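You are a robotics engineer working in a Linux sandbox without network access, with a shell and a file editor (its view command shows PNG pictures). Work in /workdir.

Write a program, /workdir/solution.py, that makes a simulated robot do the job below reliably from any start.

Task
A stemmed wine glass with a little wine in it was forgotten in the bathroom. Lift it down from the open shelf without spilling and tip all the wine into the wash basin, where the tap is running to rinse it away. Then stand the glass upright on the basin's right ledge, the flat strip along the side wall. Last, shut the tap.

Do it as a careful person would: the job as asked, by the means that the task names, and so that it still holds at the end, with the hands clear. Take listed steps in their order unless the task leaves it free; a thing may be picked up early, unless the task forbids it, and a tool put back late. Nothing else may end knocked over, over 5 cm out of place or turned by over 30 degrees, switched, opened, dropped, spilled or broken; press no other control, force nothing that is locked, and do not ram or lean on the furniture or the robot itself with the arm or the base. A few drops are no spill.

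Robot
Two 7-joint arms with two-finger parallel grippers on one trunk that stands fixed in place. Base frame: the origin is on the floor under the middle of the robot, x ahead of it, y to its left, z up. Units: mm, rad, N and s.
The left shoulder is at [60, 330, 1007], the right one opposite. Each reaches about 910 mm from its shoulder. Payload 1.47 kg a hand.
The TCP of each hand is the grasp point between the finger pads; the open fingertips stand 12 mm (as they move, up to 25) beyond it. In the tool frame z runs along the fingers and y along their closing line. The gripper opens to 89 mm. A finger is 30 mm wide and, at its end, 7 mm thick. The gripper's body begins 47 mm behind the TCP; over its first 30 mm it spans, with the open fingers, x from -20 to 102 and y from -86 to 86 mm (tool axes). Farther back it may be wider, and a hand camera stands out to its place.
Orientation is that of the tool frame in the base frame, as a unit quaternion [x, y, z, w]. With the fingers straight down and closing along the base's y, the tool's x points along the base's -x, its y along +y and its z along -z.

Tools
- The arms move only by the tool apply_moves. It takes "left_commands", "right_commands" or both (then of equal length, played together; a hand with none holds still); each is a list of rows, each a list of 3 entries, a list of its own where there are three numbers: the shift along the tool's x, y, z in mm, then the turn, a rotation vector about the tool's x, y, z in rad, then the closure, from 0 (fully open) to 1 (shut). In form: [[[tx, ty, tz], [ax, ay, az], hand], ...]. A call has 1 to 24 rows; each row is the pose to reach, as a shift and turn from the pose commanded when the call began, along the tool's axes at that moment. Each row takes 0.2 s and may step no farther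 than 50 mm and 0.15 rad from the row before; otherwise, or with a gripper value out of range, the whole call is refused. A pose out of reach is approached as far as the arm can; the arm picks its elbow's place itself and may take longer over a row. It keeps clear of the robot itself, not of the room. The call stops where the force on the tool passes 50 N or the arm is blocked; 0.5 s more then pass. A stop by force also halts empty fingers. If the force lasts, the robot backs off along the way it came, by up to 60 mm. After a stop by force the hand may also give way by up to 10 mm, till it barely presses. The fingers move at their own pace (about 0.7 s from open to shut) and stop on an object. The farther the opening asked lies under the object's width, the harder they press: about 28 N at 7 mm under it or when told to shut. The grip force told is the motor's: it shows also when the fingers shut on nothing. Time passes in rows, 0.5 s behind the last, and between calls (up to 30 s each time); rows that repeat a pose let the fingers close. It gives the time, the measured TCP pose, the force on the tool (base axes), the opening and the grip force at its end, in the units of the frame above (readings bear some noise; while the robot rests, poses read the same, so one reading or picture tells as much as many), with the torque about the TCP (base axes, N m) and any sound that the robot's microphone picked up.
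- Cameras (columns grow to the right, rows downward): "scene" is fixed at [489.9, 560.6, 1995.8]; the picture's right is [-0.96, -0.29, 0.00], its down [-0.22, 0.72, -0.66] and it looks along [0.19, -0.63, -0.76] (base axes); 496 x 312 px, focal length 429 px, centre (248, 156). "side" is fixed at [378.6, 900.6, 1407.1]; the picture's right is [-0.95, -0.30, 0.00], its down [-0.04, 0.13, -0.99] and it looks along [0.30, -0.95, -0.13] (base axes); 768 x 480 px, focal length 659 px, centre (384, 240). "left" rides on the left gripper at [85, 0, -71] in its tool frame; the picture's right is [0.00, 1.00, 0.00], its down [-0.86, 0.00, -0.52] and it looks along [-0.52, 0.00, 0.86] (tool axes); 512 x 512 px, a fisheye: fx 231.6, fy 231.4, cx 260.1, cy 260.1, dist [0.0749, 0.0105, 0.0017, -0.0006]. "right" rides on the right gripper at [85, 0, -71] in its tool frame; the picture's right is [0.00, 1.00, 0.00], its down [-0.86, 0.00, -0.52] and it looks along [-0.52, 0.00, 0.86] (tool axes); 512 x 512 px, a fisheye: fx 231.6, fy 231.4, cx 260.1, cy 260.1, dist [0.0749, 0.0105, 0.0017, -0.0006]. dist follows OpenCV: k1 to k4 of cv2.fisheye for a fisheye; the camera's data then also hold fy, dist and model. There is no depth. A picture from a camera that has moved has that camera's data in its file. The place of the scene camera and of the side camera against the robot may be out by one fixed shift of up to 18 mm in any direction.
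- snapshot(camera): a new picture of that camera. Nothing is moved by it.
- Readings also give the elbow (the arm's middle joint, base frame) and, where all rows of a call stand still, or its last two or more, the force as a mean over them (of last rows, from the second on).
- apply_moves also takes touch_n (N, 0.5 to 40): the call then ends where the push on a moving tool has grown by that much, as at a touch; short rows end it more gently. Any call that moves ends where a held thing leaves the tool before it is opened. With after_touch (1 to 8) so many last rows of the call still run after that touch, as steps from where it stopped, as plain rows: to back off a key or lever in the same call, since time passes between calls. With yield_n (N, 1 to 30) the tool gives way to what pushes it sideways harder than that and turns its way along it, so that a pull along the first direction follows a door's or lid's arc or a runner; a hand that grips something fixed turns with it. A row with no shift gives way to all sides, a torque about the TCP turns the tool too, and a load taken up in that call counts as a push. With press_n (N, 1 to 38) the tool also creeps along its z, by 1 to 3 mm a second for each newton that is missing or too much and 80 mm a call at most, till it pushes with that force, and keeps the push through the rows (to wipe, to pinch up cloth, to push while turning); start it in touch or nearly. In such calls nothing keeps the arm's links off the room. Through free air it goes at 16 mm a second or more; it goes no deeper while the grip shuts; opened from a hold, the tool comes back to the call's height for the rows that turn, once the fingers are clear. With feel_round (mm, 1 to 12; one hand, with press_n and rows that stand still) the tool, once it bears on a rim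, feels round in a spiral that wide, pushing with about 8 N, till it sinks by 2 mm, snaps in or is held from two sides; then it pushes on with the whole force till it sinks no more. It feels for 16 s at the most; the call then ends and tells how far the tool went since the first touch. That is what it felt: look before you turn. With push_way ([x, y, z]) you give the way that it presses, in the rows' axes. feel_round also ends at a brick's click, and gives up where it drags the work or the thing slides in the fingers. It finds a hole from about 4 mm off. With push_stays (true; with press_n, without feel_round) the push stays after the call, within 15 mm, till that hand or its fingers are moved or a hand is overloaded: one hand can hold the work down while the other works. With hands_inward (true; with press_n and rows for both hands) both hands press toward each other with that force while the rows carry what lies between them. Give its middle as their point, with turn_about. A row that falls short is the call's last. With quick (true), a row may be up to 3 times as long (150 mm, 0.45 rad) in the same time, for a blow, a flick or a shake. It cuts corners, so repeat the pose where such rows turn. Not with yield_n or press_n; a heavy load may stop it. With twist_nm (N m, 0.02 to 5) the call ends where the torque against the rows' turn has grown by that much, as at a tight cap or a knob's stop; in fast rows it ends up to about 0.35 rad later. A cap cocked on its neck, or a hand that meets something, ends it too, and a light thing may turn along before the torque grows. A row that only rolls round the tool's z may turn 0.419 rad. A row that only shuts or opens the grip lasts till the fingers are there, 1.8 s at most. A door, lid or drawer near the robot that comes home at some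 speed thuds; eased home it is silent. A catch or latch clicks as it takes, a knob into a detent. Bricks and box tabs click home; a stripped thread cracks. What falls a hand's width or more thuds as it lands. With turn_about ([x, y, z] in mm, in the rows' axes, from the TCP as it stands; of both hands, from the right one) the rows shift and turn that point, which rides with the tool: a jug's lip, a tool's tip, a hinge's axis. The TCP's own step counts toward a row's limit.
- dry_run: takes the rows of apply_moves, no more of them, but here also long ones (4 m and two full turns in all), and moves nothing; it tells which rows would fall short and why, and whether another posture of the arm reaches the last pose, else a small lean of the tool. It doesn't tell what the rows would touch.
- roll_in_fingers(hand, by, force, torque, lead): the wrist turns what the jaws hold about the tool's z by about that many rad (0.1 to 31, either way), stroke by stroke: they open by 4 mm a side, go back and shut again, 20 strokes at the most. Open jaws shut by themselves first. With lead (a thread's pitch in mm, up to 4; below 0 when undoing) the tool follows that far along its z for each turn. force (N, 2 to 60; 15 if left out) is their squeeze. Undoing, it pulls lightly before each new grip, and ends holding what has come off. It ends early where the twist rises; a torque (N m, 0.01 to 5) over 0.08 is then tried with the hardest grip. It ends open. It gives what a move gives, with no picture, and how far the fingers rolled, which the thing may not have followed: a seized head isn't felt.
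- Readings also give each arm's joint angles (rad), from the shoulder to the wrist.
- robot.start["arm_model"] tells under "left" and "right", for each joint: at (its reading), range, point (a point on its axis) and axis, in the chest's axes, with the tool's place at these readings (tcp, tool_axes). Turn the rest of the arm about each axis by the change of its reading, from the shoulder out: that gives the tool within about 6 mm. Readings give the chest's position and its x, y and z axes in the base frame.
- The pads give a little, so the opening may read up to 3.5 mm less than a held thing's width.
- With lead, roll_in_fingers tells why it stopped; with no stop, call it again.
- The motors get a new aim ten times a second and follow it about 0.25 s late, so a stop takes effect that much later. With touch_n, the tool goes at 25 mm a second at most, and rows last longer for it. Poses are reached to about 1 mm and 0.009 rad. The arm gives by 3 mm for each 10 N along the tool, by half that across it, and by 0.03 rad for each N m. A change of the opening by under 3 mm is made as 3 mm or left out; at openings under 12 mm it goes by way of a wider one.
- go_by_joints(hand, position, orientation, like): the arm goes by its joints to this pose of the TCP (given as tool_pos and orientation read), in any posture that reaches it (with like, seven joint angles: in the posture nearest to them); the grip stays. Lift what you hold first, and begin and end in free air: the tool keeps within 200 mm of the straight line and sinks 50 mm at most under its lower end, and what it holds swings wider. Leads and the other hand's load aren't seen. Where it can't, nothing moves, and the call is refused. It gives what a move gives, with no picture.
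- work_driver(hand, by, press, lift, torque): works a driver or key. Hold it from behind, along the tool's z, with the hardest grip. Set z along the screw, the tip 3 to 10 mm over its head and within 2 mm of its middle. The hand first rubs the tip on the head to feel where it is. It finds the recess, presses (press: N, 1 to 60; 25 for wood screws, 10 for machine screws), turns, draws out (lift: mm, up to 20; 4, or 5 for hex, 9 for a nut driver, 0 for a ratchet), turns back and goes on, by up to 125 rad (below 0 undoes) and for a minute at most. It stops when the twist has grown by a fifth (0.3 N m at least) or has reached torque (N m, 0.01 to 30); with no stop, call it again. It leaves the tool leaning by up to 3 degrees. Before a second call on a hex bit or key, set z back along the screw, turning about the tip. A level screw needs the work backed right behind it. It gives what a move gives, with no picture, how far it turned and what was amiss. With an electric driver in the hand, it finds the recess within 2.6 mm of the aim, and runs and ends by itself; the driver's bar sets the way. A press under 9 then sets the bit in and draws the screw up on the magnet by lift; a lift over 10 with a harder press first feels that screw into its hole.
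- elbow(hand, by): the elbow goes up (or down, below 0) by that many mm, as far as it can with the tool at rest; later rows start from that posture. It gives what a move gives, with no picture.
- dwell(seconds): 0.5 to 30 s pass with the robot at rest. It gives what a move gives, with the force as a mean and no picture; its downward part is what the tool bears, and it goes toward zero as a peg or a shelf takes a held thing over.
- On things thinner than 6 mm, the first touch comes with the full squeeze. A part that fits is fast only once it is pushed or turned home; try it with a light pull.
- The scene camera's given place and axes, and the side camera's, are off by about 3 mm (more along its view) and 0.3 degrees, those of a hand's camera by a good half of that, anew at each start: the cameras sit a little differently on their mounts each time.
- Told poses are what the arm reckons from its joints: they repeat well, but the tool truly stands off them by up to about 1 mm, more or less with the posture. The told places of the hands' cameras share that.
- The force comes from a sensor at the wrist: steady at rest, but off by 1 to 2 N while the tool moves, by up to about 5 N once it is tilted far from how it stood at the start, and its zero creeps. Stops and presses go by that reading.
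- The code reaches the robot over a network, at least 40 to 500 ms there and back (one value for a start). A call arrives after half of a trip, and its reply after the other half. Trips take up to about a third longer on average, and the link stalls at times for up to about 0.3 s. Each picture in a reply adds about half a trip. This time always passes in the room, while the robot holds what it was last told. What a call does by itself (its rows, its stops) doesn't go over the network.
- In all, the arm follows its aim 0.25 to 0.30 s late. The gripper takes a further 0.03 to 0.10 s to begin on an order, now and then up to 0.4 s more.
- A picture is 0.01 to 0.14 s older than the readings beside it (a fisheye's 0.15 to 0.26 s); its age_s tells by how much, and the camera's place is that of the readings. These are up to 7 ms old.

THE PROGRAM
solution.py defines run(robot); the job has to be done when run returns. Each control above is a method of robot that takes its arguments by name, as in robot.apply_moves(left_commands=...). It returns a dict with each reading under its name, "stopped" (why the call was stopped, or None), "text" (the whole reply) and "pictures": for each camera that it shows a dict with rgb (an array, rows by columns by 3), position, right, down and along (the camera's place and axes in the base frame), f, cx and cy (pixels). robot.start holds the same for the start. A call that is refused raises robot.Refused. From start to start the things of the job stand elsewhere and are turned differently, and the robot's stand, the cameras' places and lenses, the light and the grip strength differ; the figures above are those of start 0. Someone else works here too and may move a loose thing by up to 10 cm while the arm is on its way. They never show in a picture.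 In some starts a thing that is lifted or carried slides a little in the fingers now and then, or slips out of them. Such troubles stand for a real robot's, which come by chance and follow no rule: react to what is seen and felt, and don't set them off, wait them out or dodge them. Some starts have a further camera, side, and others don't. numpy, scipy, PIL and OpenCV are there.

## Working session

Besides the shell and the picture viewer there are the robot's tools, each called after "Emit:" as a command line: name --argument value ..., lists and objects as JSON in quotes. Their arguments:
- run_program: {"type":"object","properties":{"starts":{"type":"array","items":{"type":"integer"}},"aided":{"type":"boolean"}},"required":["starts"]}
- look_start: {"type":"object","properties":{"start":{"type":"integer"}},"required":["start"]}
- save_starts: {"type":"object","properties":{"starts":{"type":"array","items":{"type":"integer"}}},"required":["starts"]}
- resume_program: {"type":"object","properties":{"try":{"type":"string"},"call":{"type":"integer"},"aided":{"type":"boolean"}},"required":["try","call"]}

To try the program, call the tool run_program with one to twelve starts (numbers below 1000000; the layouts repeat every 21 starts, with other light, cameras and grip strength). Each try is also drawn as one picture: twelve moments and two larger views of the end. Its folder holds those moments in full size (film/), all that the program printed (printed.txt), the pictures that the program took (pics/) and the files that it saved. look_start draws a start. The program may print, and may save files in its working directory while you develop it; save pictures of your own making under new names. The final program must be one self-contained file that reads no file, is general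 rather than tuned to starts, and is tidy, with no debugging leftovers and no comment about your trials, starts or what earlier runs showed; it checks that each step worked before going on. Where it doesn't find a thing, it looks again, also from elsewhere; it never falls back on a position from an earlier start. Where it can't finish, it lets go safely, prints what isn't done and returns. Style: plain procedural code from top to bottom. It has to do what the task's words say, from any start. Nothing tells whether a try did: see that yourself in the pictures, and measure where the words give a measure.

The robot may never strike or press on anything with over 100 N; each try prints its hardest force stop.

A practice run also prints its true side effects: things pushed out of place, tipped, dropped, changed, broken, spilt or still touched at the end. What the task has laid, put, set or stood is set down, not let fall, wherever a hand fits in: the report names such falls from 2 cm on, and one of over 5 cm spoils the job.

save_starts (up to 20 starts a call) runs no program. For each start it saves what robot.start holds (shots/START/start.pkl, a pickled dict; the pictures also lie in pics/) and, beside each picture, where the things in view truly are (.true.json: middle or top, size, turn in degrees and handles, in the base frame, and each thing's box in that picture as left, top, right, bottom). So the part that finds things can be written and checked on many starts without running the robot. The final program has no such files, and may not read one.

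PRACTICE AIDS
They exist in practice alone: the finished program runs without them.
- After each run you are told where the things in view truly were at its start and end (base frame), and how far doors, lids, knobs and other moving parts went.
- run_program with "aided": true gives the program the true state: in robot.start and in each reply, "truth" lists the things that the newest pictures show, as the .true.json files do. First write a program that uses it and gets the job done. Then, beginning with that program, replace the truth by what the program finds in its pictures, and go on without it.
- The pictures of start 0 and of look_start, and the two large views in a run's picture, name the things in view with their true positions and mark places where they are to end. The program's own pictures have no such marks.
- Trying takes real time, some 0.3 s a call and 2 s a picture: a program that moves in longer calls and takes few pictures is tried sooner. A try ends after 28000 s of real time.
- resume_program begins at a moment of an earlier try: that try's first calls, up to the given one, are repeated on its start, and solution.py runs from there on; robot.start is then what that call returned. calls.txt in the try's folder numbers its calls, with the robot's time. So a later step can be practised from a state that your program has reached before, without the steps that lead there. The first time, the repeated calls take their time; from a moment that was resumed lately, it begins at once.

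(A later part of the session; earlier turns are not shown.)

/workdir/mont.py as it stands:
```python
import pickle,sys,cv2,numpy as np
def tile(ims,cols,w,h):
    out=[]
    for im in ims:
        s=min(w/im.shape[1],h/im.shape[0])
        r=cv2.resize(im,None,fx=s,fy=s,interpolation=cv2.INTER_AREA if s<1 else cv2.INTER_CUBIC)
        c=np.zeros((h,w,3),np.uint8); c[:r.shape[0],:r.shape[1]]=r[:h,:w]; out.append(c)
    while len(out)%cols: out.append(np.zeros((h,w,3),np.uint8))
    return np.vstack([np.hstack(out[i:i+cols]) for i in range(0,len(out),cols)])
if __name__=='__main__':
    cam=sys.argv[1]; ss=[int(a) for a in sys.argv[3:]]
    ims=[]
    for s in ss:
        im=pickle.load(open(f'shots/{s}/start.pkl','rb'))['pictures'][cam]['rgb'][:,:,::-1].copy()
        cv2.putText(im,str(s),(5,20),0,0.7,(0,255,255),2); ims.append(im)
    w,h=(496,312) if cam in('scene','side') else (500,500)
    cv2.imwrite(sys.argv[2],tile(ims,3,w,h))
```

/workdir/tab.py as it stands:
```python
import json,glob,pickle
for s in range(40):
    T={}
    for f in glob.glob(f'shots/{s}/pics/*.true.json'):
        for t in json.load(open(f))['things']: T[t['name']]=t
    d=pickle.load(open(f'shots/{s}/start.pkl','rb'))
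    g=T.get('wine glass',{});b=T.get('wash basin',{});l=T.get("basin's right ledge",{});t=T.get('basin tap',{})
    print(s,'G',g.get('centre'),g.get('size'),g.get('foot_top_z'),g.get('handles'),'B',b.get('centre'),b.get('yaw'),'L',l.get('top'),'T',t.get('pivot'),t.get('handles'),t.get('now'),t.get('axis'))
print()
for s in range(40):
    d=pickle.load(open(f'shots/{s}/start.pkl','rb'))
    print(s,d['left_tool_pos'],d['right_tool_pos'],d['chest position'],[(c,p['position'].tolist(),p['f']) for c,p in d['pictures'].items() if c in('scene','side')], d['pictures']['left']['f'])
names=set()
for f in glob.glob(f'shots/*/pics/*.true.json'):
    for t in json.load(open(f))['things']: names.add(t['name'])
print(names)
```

View /workdir/v/a.png

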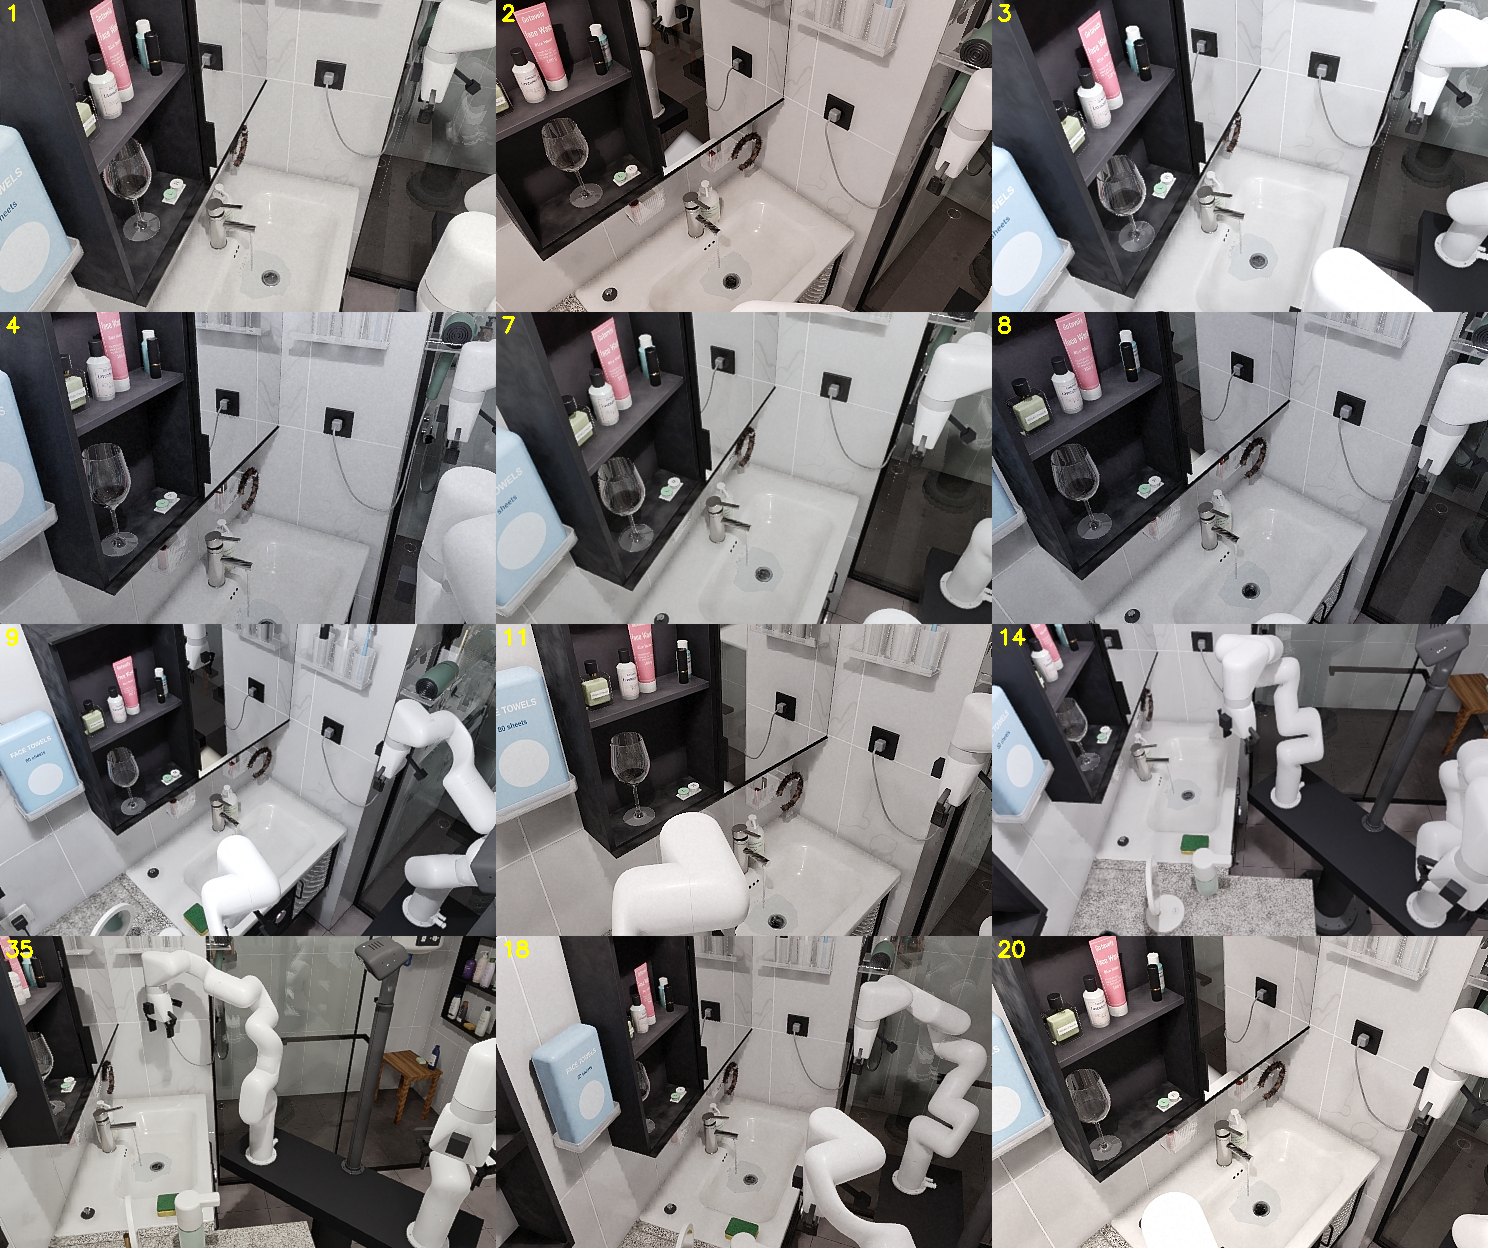

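View /workdir/v/b.png

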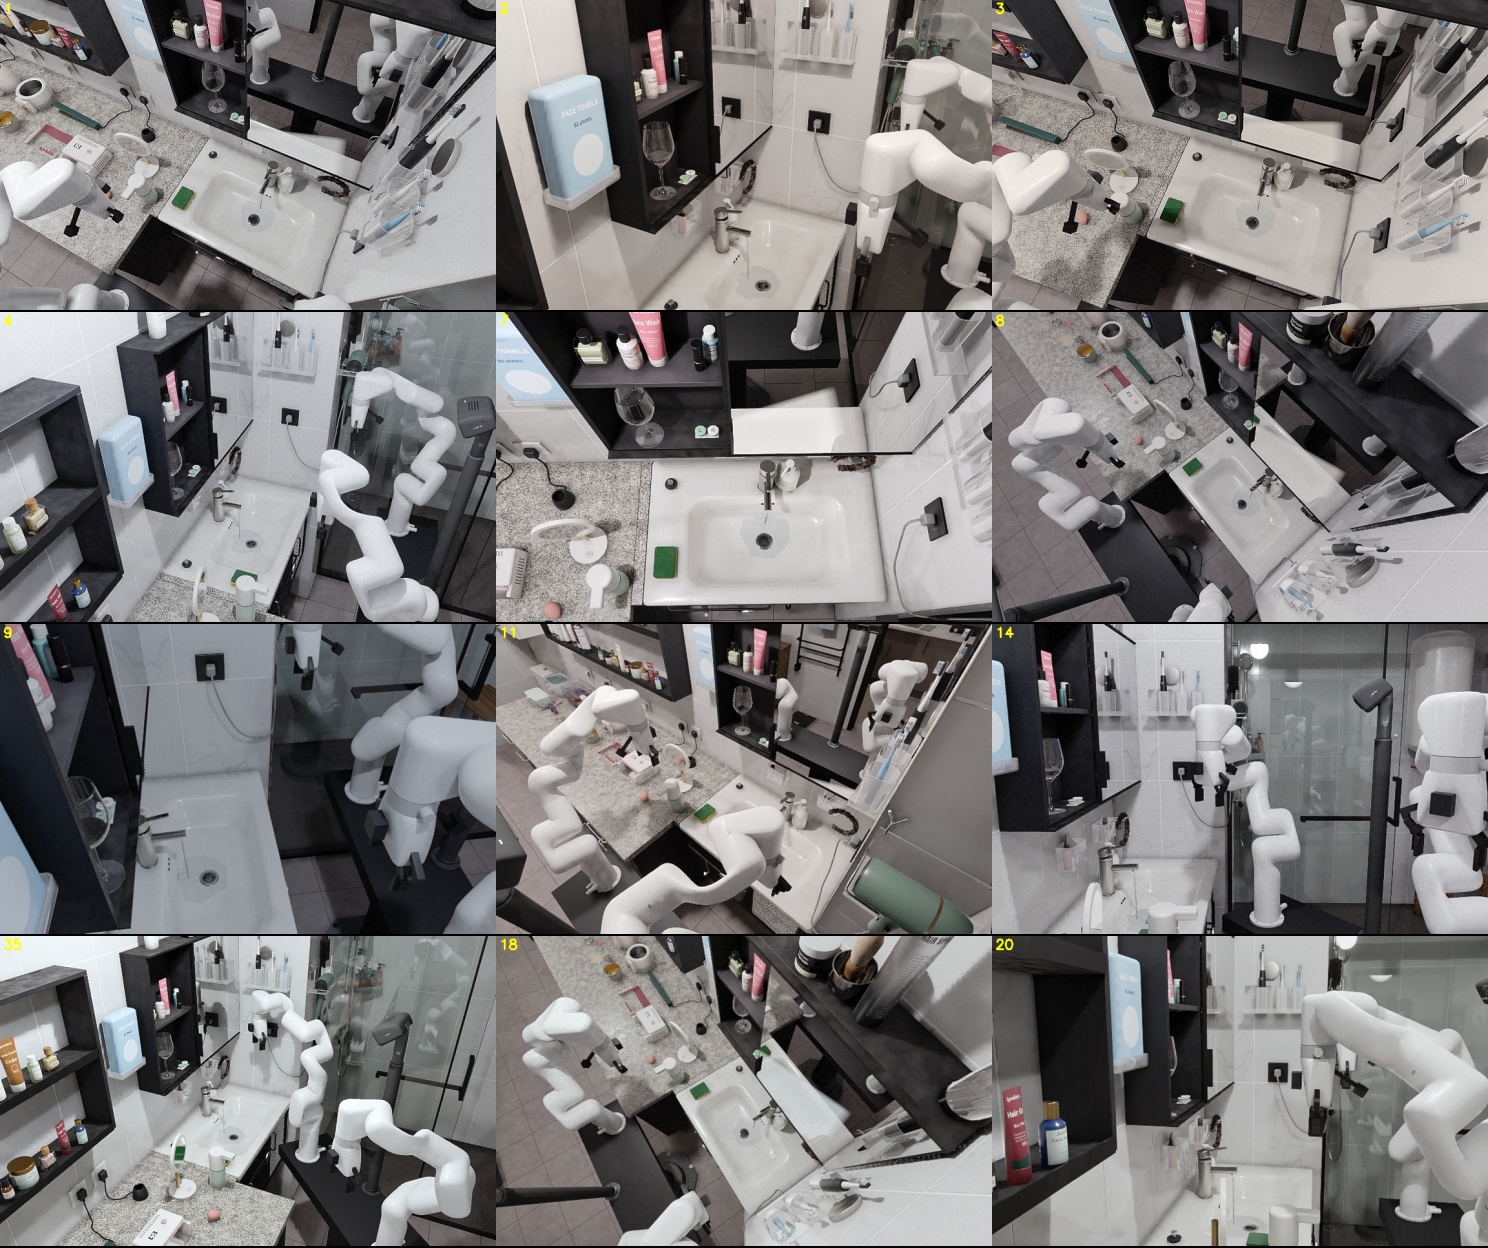

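```bash
cd /workdir; cat > tab2.py <<'E'
import json,glob,pickle,numpy as np,collections
D=collections.defaultdict(list)
for s in range(21):
    T={}
    for f in glob.glob(f'shots/{s}/pics/*.true.json')+glob.glob(f'shots/{s+21}/pics/*.true.json'):
        for t in json.load(open(f))['things']: T[t['name']]=t
    t=T['basin tap']; a=np.radians(T['wash basin']['yaw']+90); o=np.array(t['pivot'][:2]+[0])
    R=np.array([[np.cos(a),-np.sin(a),0],[np.sin(a),np.cos(a),0],[0,0,1]])
    for n,t in T.items():
        c=t.get('centre',t.get('top'))
        D[n].append((s,(R.T@(np.array(c)-o)).round().astype(int).tolist(),t.get('size'),t.get('yaw')))
    D['robot'].append((s,(R.T@(-o)).round().astype(int).tolist(),None,np.degrees(a)))
for n,l in D.items():
    P=np.array([x[1] for x in l]); print(n,len(l),P.min(0),P.max(0),l[0][2],sorted(set(x[3] for x in l if x[3] is not None))[:8])
for n in ['wine glass','contact lens case','robot','foam hand wash pump']:
    print(n,[(x[0],x[1][:2]) for x in D[n]])
E
python3 tab2.py; python3 - <<'E'
import json,glob
seen=set()
for f in sorted(glob.glob('/workdir/shots/7/pics/*.true.json')):
    for t in json.load(open(f))['things']:
        if t['name'] not in seen and t['name'] in('sliding mirror','foam hand wash pump','furry headband','contact lens case','sponge','make-up mirror'): seen.add(t['name']); print(t)
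E
```

```text
wine glass 21 [ -11  263 1313] [  29  359 1314] [81.0, 79.0, 205.0] [-151.0, -146.0, -125.0, -96.0, -95.0, -94.0, -78.0, -65.0]
wash basin 21 [-160   11  780] [-159   11  780] [746.0, 471.0, 117.0] [-135.0, -90.0]
basin's right ledge 21 [-160 -304  838] [-160 -304  838] [90.0, 360.0] [-135.0, -90.0]
basin tap 21 [ -25    0 1000] [ -24    0 1000] None []
hair dryer cord 21 [-377 -375 1115] [-377 -375 1115] None []
hair dryer plug 21 [-242 -354 1245] [-242 -353 1245] [26.0, 30.0, 45.0] [-180.0, 135.0]
sensor soap dispenser 21 [-354  464  933] [-354  464  933] [70.0, 117.0, 190.0] [-135.0, -90.0]
make-up mirror head 17 [-208  564 1048] [-208  564 1048] None []
hair dryer 19 [-486 -460 1425] [-486 -460 1425] [146.0, 72.0, 258.0] [-90.0]
toothbrush beaker 21 [-318 -331 1538] [-177 -331 1538] [57.0, 57.0, 95.0] [-135.0, -90.0]
toothbrush 21 [-320 -331 1584] [-256 -331 1584] [17.0, 20.0, 178.0] [-135.0, -90.0]
make-up sponge 15 [-406  647  857] [-406  647  857] None []
robot 21 [-880  -16    0] [-830  184    0] None [np.float64(-45.0), np.float64(0.0)]
sponge 11 [-270  319  854] [-269  319  854] None []
comb 5 [-502 -560 1560] [-502 -560 1560] [26.0, 150.0, 4.0] [-90.0]
make-up mirror light button 8 [-241  557  855] [-241  557  855] None []
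make-up mirror 6 [-210  564  938] [-210  564  938] [120.0, 120.0, 200.0] [-78.0]
hair dryer switch 1 [-506 -466 1423] [-506 -466 1423] None []
lens case left lid 1 [   0  180 1225] [   0  180 1225] None []
contact lens case 1 [   0  164 1216] [   0  164 1216] [60.0, 28.0, 11.0] [-135.0]
lens case right lid 1 [   1  148 1225] [   1  148 1225] None []
sliding mirror 1 [ -52 -125 1492] [ -52 -125 1492] None []
furry headband 1 [  -1 -255 1009] [  -1 -255 1009] [138.0, 19.0, 143.0] [-135.0]
foam hand wash pump 1 [ -12  -63 1003] [ -12  -63 1003] None []
hair clip 1 [  42 -136 1025] [  42 -136 1025] [22.0, 12.0, 62.0] [-45.0]
wine glass [(0, [26, 358]), (1, [23, 267]), (2, [19, 263]), (3, [-5, 299]), (4, [8, 315]), (5, [7, 309]), (6, [-1, 293]), (7, [-3, 311]), (8, [16, 315]), (9, [-11, 320]), (10, [24, 324]), (11, [10, 306]), (12, [22, 314]), (13, [-4, 288]), (14, [19, 274]), (15, [0, 359]), (16, [2, 303]), (17, [23, 297]), (18, [29, 331]), (19, [27, 308]), (20, [-1, 355])]
contact lens case [(14, [0, 164])]
robot [(0, [-830, 134]), (1, [-830, 34]), (2, [-880, -16]), (3, [-830, 84]), (4, [-880, -16]), (5, [-830, 84]), (6, [-830, 84]), (7, [-830, 134]), (8, [-830, 84]), (9, [-830, 34]), (10, [-830, 134]), (11, [-830, 134]), (12, [-830, 134]), (13, [-830, 84]), (14, [-880, 184]), (15, [-830, 84]), (16, [-880, -16]), (17, [-830, 134]), (18, [-830, 134]), (19, [-830, 84]), (20, [-830, 134])]
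foam hand wash pump [(14, [-12, -63])]
```

Emit:
look_start --start 7

```text
time_s: 0.0
left_tool_pos: [327.0, 330.3, 1228.9]
left_orientation: [0.001, 1.0, -0.001, -0.001]
left_wrist_force: [0.0, 0.0, 0.0]
left_ft_torque: [0.0, 0.0, 0.0]
left_finger_gap: 88.8
left_grip_force: 0.1
left_joint angles: [1.52, -0.895, -0.571, 1.695, -0.539, 2.183, -2.337]
left_elbow: [78.0, 532.1, 1224.9]
right_tool_pos: [327.0, -330.1, 1229.5]
right_orientation: [0.0, 1.0, 0.0, 0.0]
right_wrist_force: [0.0, 0.0, 0.0]
right_ft_torque: [0.0, 0.0, 0.0]
right_finger_gap: 88.8
right_grip_force: 0.0
right_joint angles: [1.054, -0.702, -0.497, 1.73, -0.349, 2.025, -2.639]
right_elbow: [6.0, -476.0, 1260.8]
chest position: [-0.0, 0.1, 1007.1]
chest axes: [[1.0, 0.0, 0.0], [0.0, 1.0, 0.0], [0.0, 0.0, 1.0]]
pictures: runs/003_start7/pics/000_scene.png, runs/003_start7/pics/000_right.png, runs/003_start7/pics/000_left.png, runs/003_start7/pics/000_side.png
```

View /workdir/runs/003_start7/pics/000_side.png

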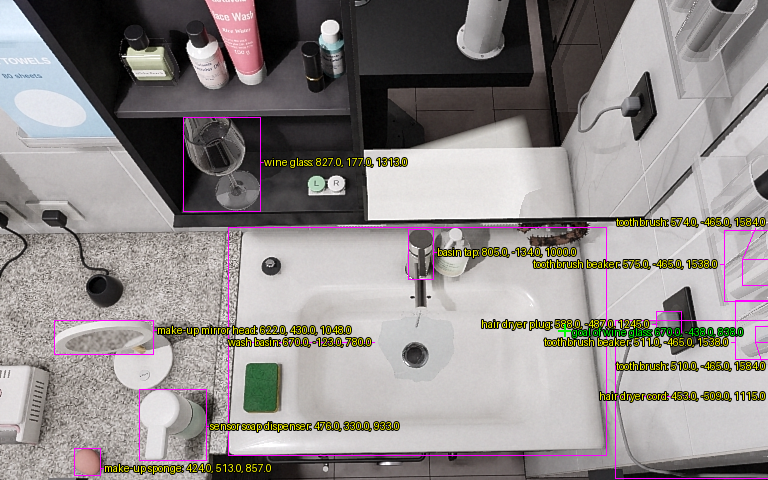

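```bash
cd /workdir; python3 - <<'E'
import pickle,cv2
from mont import tile
ims=[]
for s,c in [(14,'left'),(14,'right'),(35,'right'),(2,'left'),(2,'right'),(7,'right')]:
    ims.append(pickle.load(open(f'shots/{s}/start.pkl','rb'))['pictures'][c]['rgb'][:,:,::-1].copy())
cv2.imwrite('v/a.png',tile(ims,3,512,512))
E
grep -h -o '"name": "sliding mirror"[^}]*' shots/*/pics/*.true.json | head -2;  grep -h -o '"name": "foam hand[^}]*' shots/*/pics/*.true.json | head -2; grep -h -o '"name": "furry[^}]*' shots/*/pics/*.true.json | head -2
```

```text
"name": "sliding mirror", "centre": [367.0, -804.0, 1492.0], "handles": [[513.0, -634.0, 1310.0]], "moves": "slides", "axis": [0.71, 0.71, 0.0], "now": 0.0, "shut_open": [0.0, 310.0]
"name": "sliding mirror", "centre": [367.0, -804.0, 1492.0], "handles": [[513.0, -634.0, 1310.0]], "moves": "slides", "axis": [0.71, 0.71, 0.0], "now": 0.0, "shut_open": [0.0, 310.0], "box": [-32, 296, 143, 539]
"name": "foam hand wash pump", "centre": [439.0, -788.0, 1003.0], "handles": [[441.0, -797.0, 1008.0]], "moves": "slides", "axis": [0.0, 0.0, -1.0], "now": -0.0, "shut_open": [0.0, 12.0]
"name": "foam hand wash pump", "centre": [439.0, -788.0, 1003.0], "handles": [[441.0, -797.0, 1008.0]], "moves": "slides", "axis": [0.0, 0.0, -1.0], "now": -0.0, "shut_open": [0.0, 12.0], "box": [207, 321, 238, 336]
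"name": "furry headband", "centre": [311.0, -931.0, 1009.0], "size": [138.0, 19.0, 143.0], "yaw": -135.0, "tilt": 1, "foot_top_z": [937.0, 1082.0]
"name": "furry headband", "centre": [311.0, -931.0, 1009.0], "size": [138.0, 19.0, 143.0], "yaw": -135.0, "tilt": 1, "foot_top_z": [937.0, 1082.0], "box": [87, 242, 160, 318]
```

View /workdir/v/a.png

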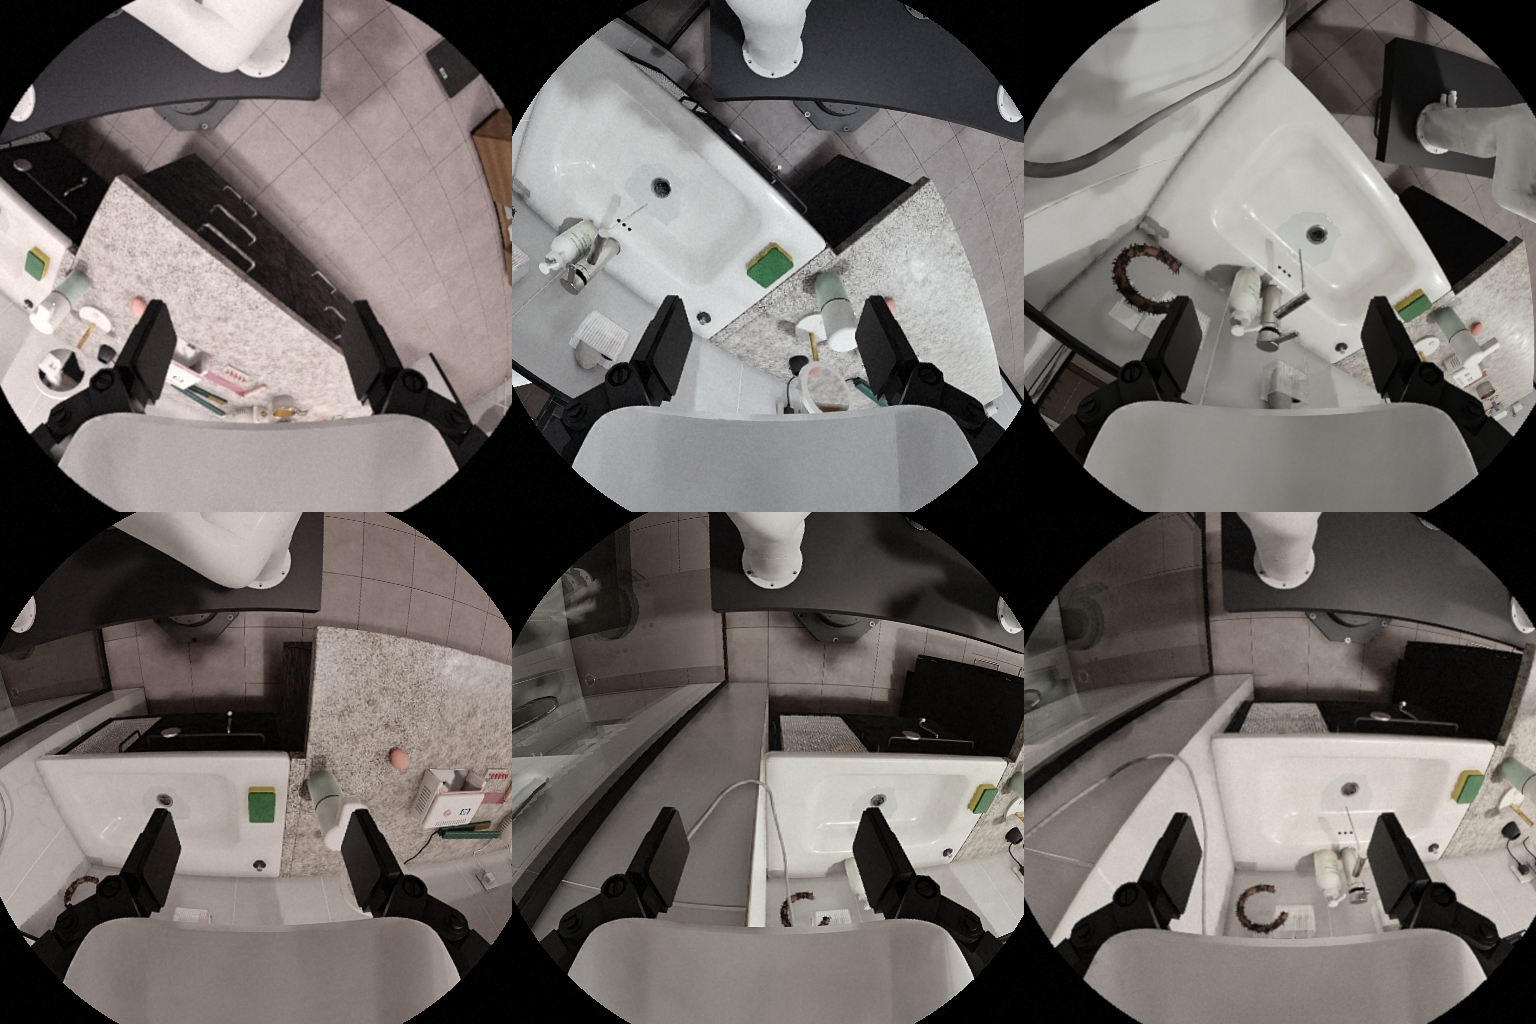

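```bash
cd /workdir
cat > kin.py <<'E'
import numpy as np,pickle
from scipy.spatial.transform import Rotation as Rot
S=pickle.load(open('/workdir/shots/0/start.pkl','rb'))
AM=S['arm_model']; CH=np.array([0,0,1007.])
def fk(hand,q,am=AM):
    m=am[hand]; R=np.eye(3); t=np.zeros(3); pts=[];axs=[]
    for i in range(7):
        a=np.array(m['axis'][i]);a=a/np.linalg.norm(a);p=np.array(m['point'][i])+CH
        pts.append(R@p+t);axs.append(R@a)
        Ri=Rot.from_rotvec(a*(q[i]-m['at'][i])).as_matrix()
        t=R@(p-Ri@p)+t; R=R@Ri
    return R@(np.array(m['tcp'])+CH)+t, R@np.array(m['tool_axes']).T, np.array(pts),np.array(axs)
def ik(hand,p,R,q0,it=100):
    q=np.array(q0,float); rg=np.array(AM[hand]['range'])
    for k in range(it):
        t,Rt,pts,axs=fk(hand,q)
        e=np.r_[p-t,200*Rot.from_matrix(R@Rt.T).as_rotvec()]
        if np.linalg.norm(e)<0.2: break
        J=np.vstack([np.cross(axs,t-pts).T,200*axs.T])
        dq=J.T@np.linalg.solve(J@J.T+100*np.eye(6),e)
        dq*=min(1,0.3/np.abs(dq).max())
        q=np.clip(q+dq,rg[:,0]+.02,rg[:,1]-.02)
    return q,np.linalg.norm(e)
def aim(yaw,pitch,roll=0):
    "tool z heading yaw, pitched down by pitch, camera up"
    R0=np.array([[0,0,1],[0,-1,0],[1,0,0]],float)
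    return Rot.from_euler('ZYX',[yaw,pitch,roll],degrees=True).as_matrix()@R0
if __name__=='__main__':
    for h in('left','right'):
        print(fk(h,np.zeros(7))[:3])
    print(aim(0,90).round(2))
E
python3 kin.py
```

```text
(array([ -40.89109371,  330.04920592, 1889.31945112]), array([[-1.00000311e+00, -2.52738954e-04,  5.24292145e-05],
       [ 2.46572881e-04, -1.00000460e+00, -1.19222105e-04],
       [ 4.90984636e-05, -1.16568665e-04,  1.00000633e+00]]), array([[  60.        ,  330.        , 1007.        ],
       [  60.        ,  330.        , 1007.        ],
       [  59.94601169,  329.9849656 , 1299.97809962],
       [ 112.53583653,  329.96880775, 1299.97018835],
       [  34.99604477,  329.96198811, 1642.4443051 ],
       [  34.99604477,  329.96198811, 1642.4443051 ],
       [ -40.96950392,  329.98660817, 1739.51811623]]))
(array([ -41.130835  , -329.98029701, 1889.36163512]), array([[-1.00000025e+00,  5.40419819e-05, -7.24404279e-05],
       [-5.40264674e-05, -1.00000025e+00, -7.62683380e-05],
       [-7.23745659e-05, -7.61944416e-05,  1.00000000e+00]]), array([[  60.        , -330.        , 1007.        ],
       [  60.        , -330.        , 1007.        ],
       [  59.98933101, -329.97823842, 1299.9762779 ],
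       [ 112.48613928, -330.00463063, 1300.04279778],
       [  34.97070579, -329.96179304, 1642.55682046],
       [  34.97070579, -329.96179304, 1642.55682046],
       [ -41.10501311, -329.98386168, 1739.56163739]]))
[[ 1.  0.  0.]
 [ 0. -1.  0.]
 [ 0.  0. -1.]]
```

```bash
cd /workdir; cat > devlib.py <<'E'
import numpy as np, pickle, cv2
from scipy.spatial.transform import Rotation as Rot
def aim(yaw,pitch,roll=0):
    R0=np.array([[0,0,1],[0,-1,0],[1,0,0]],float)
    return Rot.from_euler('ZYX',[yaw,pitch,roll],degrees=True).as_matrix()@R0
def pose(r,h): return np.array(r[h+'_tool_pos'],float),Rot.from_quat(r[h+'_orientation']).as_matrix()
def rows_to(r,h,p,R,grip,step=40,turn=0.12):
    p0,R0=pose(r,h); d=R0.T@(np.array(p)-p0); w=Rot.from_matrix(R0.T@R).as_rotvec()
    n=max(1,int(np.ceil(max(np.linalg.norm(d)/step,np.linalg.norm(w)/turn))))
    return [[(d*k/n).tolist(),(w*k/n).tolist(),grip] for k in range(1,n+1)]
def move(robot,r,h,p,R,grip,step=40,turn=0.12,**kw):
    for _ in range(8):
        rows=rows_to(r,h,p,R,grip,step,turn)
        r=robot.apply_moves(**{h+'_commands':rows[:24]},**kw)
        if r['stopped'] or len(rows)<=24: break
    print('move',h,np.round(p),'err',np.round(pose(r,h)[0]-p,1),round(np.degrees(Rot.from_matrix(R.T@pose(r,h)[1]).magnitude()),1),'q',r[h+'_joint angles'],'F',r[h+'_wrist_force'],'t',r['time_s'],r['stopped'])
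    return r
def room(r):
    T={t['name']:t for t in r['truth']} if isinstance(r['truth'],list) else {t['name']:t for t in r['truth']['things']}
    a=T['wash basin']['yaw']+90; o=np.array(T['basin tap']['pivot'][:2]+[0.])
    return o,a,Rot.from_euler('z',a,degrees=True).as_matrix(),T
E
cat > ex1.py <<'E'
def run(robot):
    r=robot.start
    o,a,Rr,T=room(r)
    W=lambda *p: o+Rr@np.array(p,float)
    g=Rr.T@(np.array(T['wine glass']['centre'])-o); print(g)
    r=robot.go_by_joints(hand='left',position=W(-330,300,1290).tolist(),orientation=Rot.from_matrix(aim(a,0)).as_quat().tolist(),like=[0,-0.3,0,0.9,0,0.2,0])
    print(r['text'], r.keys())
    shots=[]
    for p,y,pt in [((-330,300,1290),0,0),((-200,300,1290),0,0),((-120,g[1],1270),0,0),((-200,180,1290),25,0),((-200,420,1290),-25,0),((-200,300,1400),0,-10),((-250,150,1130),-20,10),((-250,100,1000),-20,0),((-250,-20,1100),-40,30)]:
        r=move(robot,r,'left',W(*p),aim(a+y,pt),0.0)
        print(list(r['pictures']))
        s=robot.snapshot(camera='left'); shots.append(s['pictures']['left'])
    print(r['text']); print(s['text'], s.keys())
    pickle.dump((o,a,shots),open('shots.pkl','wb'))
    print(robot.dry_run(left_commands=rows_to(r,'left',W(-295,-300,900),aim(a-58,0),0.0))['text'])
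E
cat devlib.py ex1.py > solution.py; python3 - <<'E'
from kin import *
q,e=ik('left',np.array([500,166,1290.]),aim(0,0),[0,-0.3,0,0.9,0,0.2,0]); print(q.round(2),e,fk('left',q)[2].round())
q,e=ik('left',np.array([830,166,1270.]),aim(0,0),[0,-0.3,0,0.9,0,0.2,0]); print(q.round(2),e,fk('left',q)[2].round())
for h in ('left','right'):print(fk(h,np.zeros(7))[3].round(2))
E
```

```text
[-0.5  -0.87  0.73  2.53  0.09 -0.23  0.44] 0.014011282381421344 [[  60.  330. 1007.]
 [  60.  330. 1007.]
 [-137.  223. 1196.]
 [ -98.  204. 1226.]
 [ 253.  199. 1221.]
 [ 253.  199. 1221.]
 [ 350.  166. 1290.]]
[-2.31 -0.69  2.22  1.38  0.16 -0.25  0.38] 0.0017243425295269035 [[  60.  330. 1007.]
 [  60.  330. 1007.]
 [ 185.  192. 1233.]
 [ 232.  202. 1213.]
 [ 583.  194. 1199.]
 [ 583.  194. 1199.]
 [ 680.  166. 1270.]]
[[ 0.  0. -1.]
 [ 0.  1.  0.]
 [ 0. -0. -1.]
 [ 0.  1.  0.]
 [-0.  0. -1.]
 [ 0.  1.  0.]
 [-0.  0. -1.]]
[[ 0.  0.  1.]
 [ 0.  1.  0.]
 [-0.  0.  1.]
 [-0.  1.  0.]
 [-0.  0.  1.]
 [ 0.  1.  0.]
 [-0. -0.  1.]]
```

```bash
cd /workdir; python3 - <<'E'
from kin import *
for seed in ([1.5,-0.7,-1.3,2.2,0,0,0],[0.3,-0.5,0,2.2,0,0,0],[1.0,-0.6,-1.0,2.2,0,-0.3,0]):
  q,e=ik('left',np.array([500,166,1290.]),aim(0,0),seed); print(q.round(2),e,fk('left',q)[2].round()[3:5].tolist())
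  q,e=ik('left',np.array([830,166,1270.]),aim(0,0),q); print(q.round(2),e,fk('left',q)[2].round()[3:5].tolist())
E
sed -i 's/like=\[0,-0.3,0,0.9,0,0.2,0\]/like=[1.3,-0.7,-0.6,2.4,0.3,-0.2,-0.5]/' ex1.py; cat devlib.py ex1.py > solution.py
```

```text
[-0.45 -0.8   0.86  2.45  0.9  -0.25 -0.29] 0.17649796224137518 [[-91.0, 213.0, 1235.0], [253.0, 144.0, 1217.0]]
[-2.32 -0.68  2.29  1.36  0.34 -0.25  0.17] 0.03274912897135366 [[233.0, 202.0, 1212.0], [583.0, 179.0, 1195.0]]
[-0.5  -0.87  0.73  2.53  0.1  -0.23  0.43] 0.007613782509985828 [[-98.0, 204.0, 1226.0], [253.0, 198.0, 1221.0]]
[-2.29 -0.7   2.16  1.38 -0.03 -0.25  0.59] 0.014920591922346379 [[232.0, 201.0, 1213.0], [583.0, 208.0, 1207.0]]
[-0.44 -0.79  0.87  2.43  0.98 -0.26 -0.38] 0.12038523709104379 [[-89.0, 215.0, 1237.0], [253.0, 138.0, 1219.0]]
[-2.32 -0.68  2.29  1.36  0.36 -0.25  0.15] 0.003143912858085716 [[233.0, 202.0, 1212.0], [583.0, 177.0, 1195.0]]
```

Emit:
run_program --starts '[7]' --aided true

```text
start 7: the program ran to its end; ended at 26 s after 20 calls; force stops 0; side effects: none; picture: runs/004_start7/film.png
truly, at the start (base frame, mm): wine glass middle [827.0, 177.0, 1313.0], turned -15.0 degrees; wash basin middle [670.0, -123.0, 780.0], turned -90.0 degrees; basin's right ledge top [670.0, -438.0, 838.0], turned -90.0 degrees; basin tap middle [805.0, -134.0, 1000.0], turned to 12.0 degrees (shut 0.0, open 25.0); hair dryer cord middle [453.0, -509.0, 1115.0]; hair dryer plug middle [588.0, -487.0, 1245.0], turned -180.0 degrees; sensor soap dispenser middle [476.0, 330.0, 933.0], turned -90.0 degrees; make-up mirror head middle [622.0, 430.0, 1048.0], turned to 0.0 degrees (shut 0.0, open 25.0); hair dryer middle [344.0, -594.0, 1425.0], turned -90.0 degrees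; toothbrush beaker middle [511.0, -465.0, 1538.0], turned -90.0 degrees; toothbrush middle [510.0, -465.0, 1584.0], turned -90.0 degrees; toothbrush beaker middle [575.0, -465.0, 1538.0], turned -90.0 degrees; make-up sponge middle [424.0, 513.0, 857.0]; toothbrush middle [574.0, -465.0, 1584.0], turned -90.0 degrees
truly, at the end (base frame, mm): wine glass middle [827.0, 177.0, 1313.0], turned -15.0 degrees; wash basin middle [670.0, -123.0, 780.0], turned -90.0 degrees; basin's right ledge top [670.0, -438.0, 838.0], turned -90.0 degrees; basin tap middle [805.0, -134.0, 1000.0], turned to 12.0 degrees (shut 0.0, open 25.0); hair dryer cord middle [453.0, -509.0, 1115.0]; foam hand wash pump middle [817.0, -197.0, 1003.0], slid to -0.0 (shut 0.0, open 12.0); basin temperature ring middle [810.0, -134.0, 973.0], turned to 0.0 degrees (shut 0.0, open 90.0); hair dryer plug middle [588.0, -487.0, 1245.0], turned -180.0 degrees; foam hand wash bottle middle [825.0, -202.0, 910.0], turned -125.0 degrees; hair clip jaw middle [872.0, -266.0, 1019.0], turned to -0.0 degrees (shut 0.0, open 18.0); hair clip middle [872.0, -269.0, 1025.0], turned 0.0 degrees; lens case right lid middle [830.0, 14.0, 1225.0], turned to -0.0 degrees (shut 0.0, open 120.0); cleansing puff middle [881.0, -29.0, 1049.0]; contact lens case middle [830.0, 30.0, 1216.0], turned -90.0 degrees; hair clip jaw middle [872.0, -301.0, 1030.0], turned to -0.0 degrees (shut 0.0, open 18.0); hair clip middle [872.0, -303.0, 1038.0], turned 0.0 degrees
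truly, parts that move: basin tap turns from 0 (shut) to 25 (open) degrees: 12 at the start, 12 to 12 on the way, 12 at the end; make-up mirror head turns from 0 (shut) to 25 (open) degrees: 0 at the start, 0 to 0 on the way, 0 at the end; lens case left lid turns from 0 (shut) to 120 (open) degrees: -0 at the start, -0 to -0 on the way, -0 at the end; lens case right lid turns from 0 (shut) to 120 (open) degrees: -0 at the start, -0 to -0 on the way, -0 at the end; basin temperature ring turns from 0 (shut) to 90 (open) degrees: 0 at the start, 0 to 0 on the way, 0 at the end; foam hand wash pump slides from 0 (shut) to 12 (open) mm: -0 at the start, -0 to -0 on the way, -0 at the end; hair clip jaw turns from 0 (shut) to 18 (open) degrees: -0 at the start, -0 to -0 on the way, -0 at the end; hair clip jaw turns from 0 (shut) to 18 (open) degrees: -0 at the start, -0 to -0 on the way, -0 at the end
elbow', 'right_tool_pos', 'right_orientation', 'right_wrist_force', 'right_ft_torque', 'right_finger_gap', 'right_grip_force', 'right_joint angles', 'right_elbow', 'chest position', 'chest axes', 'truth', 'pictures'])
move left [ 500.  166. 1290.] err [0.1 0.1 0.1] 0.2 q [1.597, -0.407, -0.565, 2.224, 1.211, -1.154, -1.248] F [-0.9, 0.1, 0.0] t 5.5 None
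[]
move left [ 630.  166. 1290.] err [-0.9  1.5 -0.3] 0.3 q [1.463, -0.023, -0.838, 1.962, 1.094, -0.728, -0.988] F [-0.8, 0.0, 0.0] t 7.3 None
[]
move left [ 710.  177. 1270.] err [ 0.7 -0.4  0.1] 0.2 q [1.232, 0.274, -0.913, 1.854, 0.75, -0.497, -0.457] F [-0.6, 0.2, 0.2] t 8.9 None
[]
move left [ 630.   46. 1290.] err [ 0.   1.2 -1. ] 0.3 q [1.6, 1.552, -2.124, 1.644, 0.878, 0.649, 0.525] F [-0.4, 0.1, -0.2] t 11.6 None
[]
move left [ 630.  286. 1290.] err [-0.9 -0.9  2.1] 0.3 q [2.772, 0.033, -3.079, 1.962, -1.197, -0.808, 1.061] F [-1.5, -0.1, 0.0] t 15.3 None
[]
move left [ 630.  166. 1400.] err [ 0.3  1.4 -1.1] 0.1 q [1.983, 0.562, -2.0, 1.974, 0.037, -0.34, 0.476] F [-1.0, 0.0, 0.0] t 18.0 None
[]
move left [ 580.   16. 1130.] err [-0.6 -2.  -0.2] 0.2 q [2.046, 0.49, -1.607, 2.356, -0.012, -0.576, 0.504] F [-1.2, 0.3, 0.4] t 21.2 None
[]
move left [ 580.  -34. 1000.] err [-0.9  0.6 -0.1] 0.3 q [1.7, 1.037, -1.145, 2.272, 0.379, -0.935, 0.733] F [-1.3, 0.0, 0.2] t 23.0 None
[]
move left [ 580. -154. 1100.] err [ 0.1 -1.7 -1.4] 0.4 q [0.747, 0.274, -0.052, 1.834, -0.506, -0.012, 0.52] F [-1.3, -0.1, 0.4] t 26.0 None
[]
time_s: 26.0
left_tool_pos: [580.1, -155.7, 1098.6]
left_orientation: [0.816, -0.294, 0.469, 0.17]
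left_wrist_force: [-1.3, -0.1, 0.4]
left_ft_torque: [0.05, -0.05, 0.14]
left_finger_gap: 88.8
left_grip_force: 0.1
left_joint angles: [0.747, 0.274, -0.052, 1.834, -0.506, -0.012, 0.52]
left_elbow: [156.8, 243.9, 1275.0]
right_tool_pos: [327.0, -330.2, 1229.5]
right_orientation: [0.0, 1.0, 0.0, 0.0]
right_wrist_force: [0.4, 0.0, -0.1]
right_ft_torque: [-0.01, 0.06, 0.0]
right_finger_gap: 88.8
right_grip_force: 0.1
right_joint angles: [1.054, -0.702, -0.497, 1.73, -0.349, 2.025, -2.639]
right_elbow: [6.0, -476.0, 1260.8]
left joints allow a turn about the tool's z of: [4.014, -3.84]
chest position: [-0.0, 0.1, 1007.1]
chest axes: [[1.0, 0.0, 0.0], [0.0, 1.0, 0.0], [0.0, 0.0, 1.0]]
taken dict_keys(['stopped', 'text', 'taken', 'truth', 'pictures'])
left hand would fall short: row 9 (row 9: the arm is stretched; short by 28.0 mm and 0.052 rad; no clear posture reaches the last pose from here)
```

```bash
cd /workdir; ls runs/004_start7 runs/004_start7/*/; cat runs/004_start7/calls.txt | head -30; python3 - <<'E'
import pickle,cv2
from mont import tile
o,a,sh=pickle.load(open('runs/004_start7/shots.pkl','rb'))
cv2.imwrite('v/a.png',tile([s['rgb'][:,:,::-1] for s in sh],3,512,512))
E
```

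```text
runs/004_start7:
calls.txt
film
film.png
pics
printed.txt
shots.pkl
solution.py

runs/004_start7/film/:
00_0s.png
01_0s.png
02_5s.png
03_5s.png
04_12s.png
05_12s.png
06_18s.png
07_18s.png
08_23s.png
09_23s.png
10_26s.png
11_26s.png

runs/004_start7/pics/:
000_left.json
000_left.png
000_right.json
000_right.png
000_scene.json
000_scene.png
000_side.json
000_side.png
004_left.json
004_left.png
006_left.json
006_left.png
008_left.json
008_left.png
011_left.json
011_left.png
013_left.json
013_left.png
016_left.json
016_left.png
018_left.json
018_left.png
021_left.json
021_left.png
023_left.json
023_left.png
1 4.6 s go_by_joints
2 5.5 s apply_moves
3 5.6 s snapshot
4 7.3 s apply_moves
5 7.4 s snapshot
6 8.9 s apply_moves
7 9.0 s snapshot
8 11.6 s apply_moves
9 11.7 s snapshot
10 15.3 s apply_moves
11 15.5 s snapshot
12 18.0 s apply_moves
13 18.1 s snapshot
14 21.2 s apply_moves
15 21.4 s snapshot
16 23.0 s apply_moves
17 23.2 s snapshot
18 26.0 s apply_moves
19 26.1 s snapshot
20 26.4 s dry_run
```

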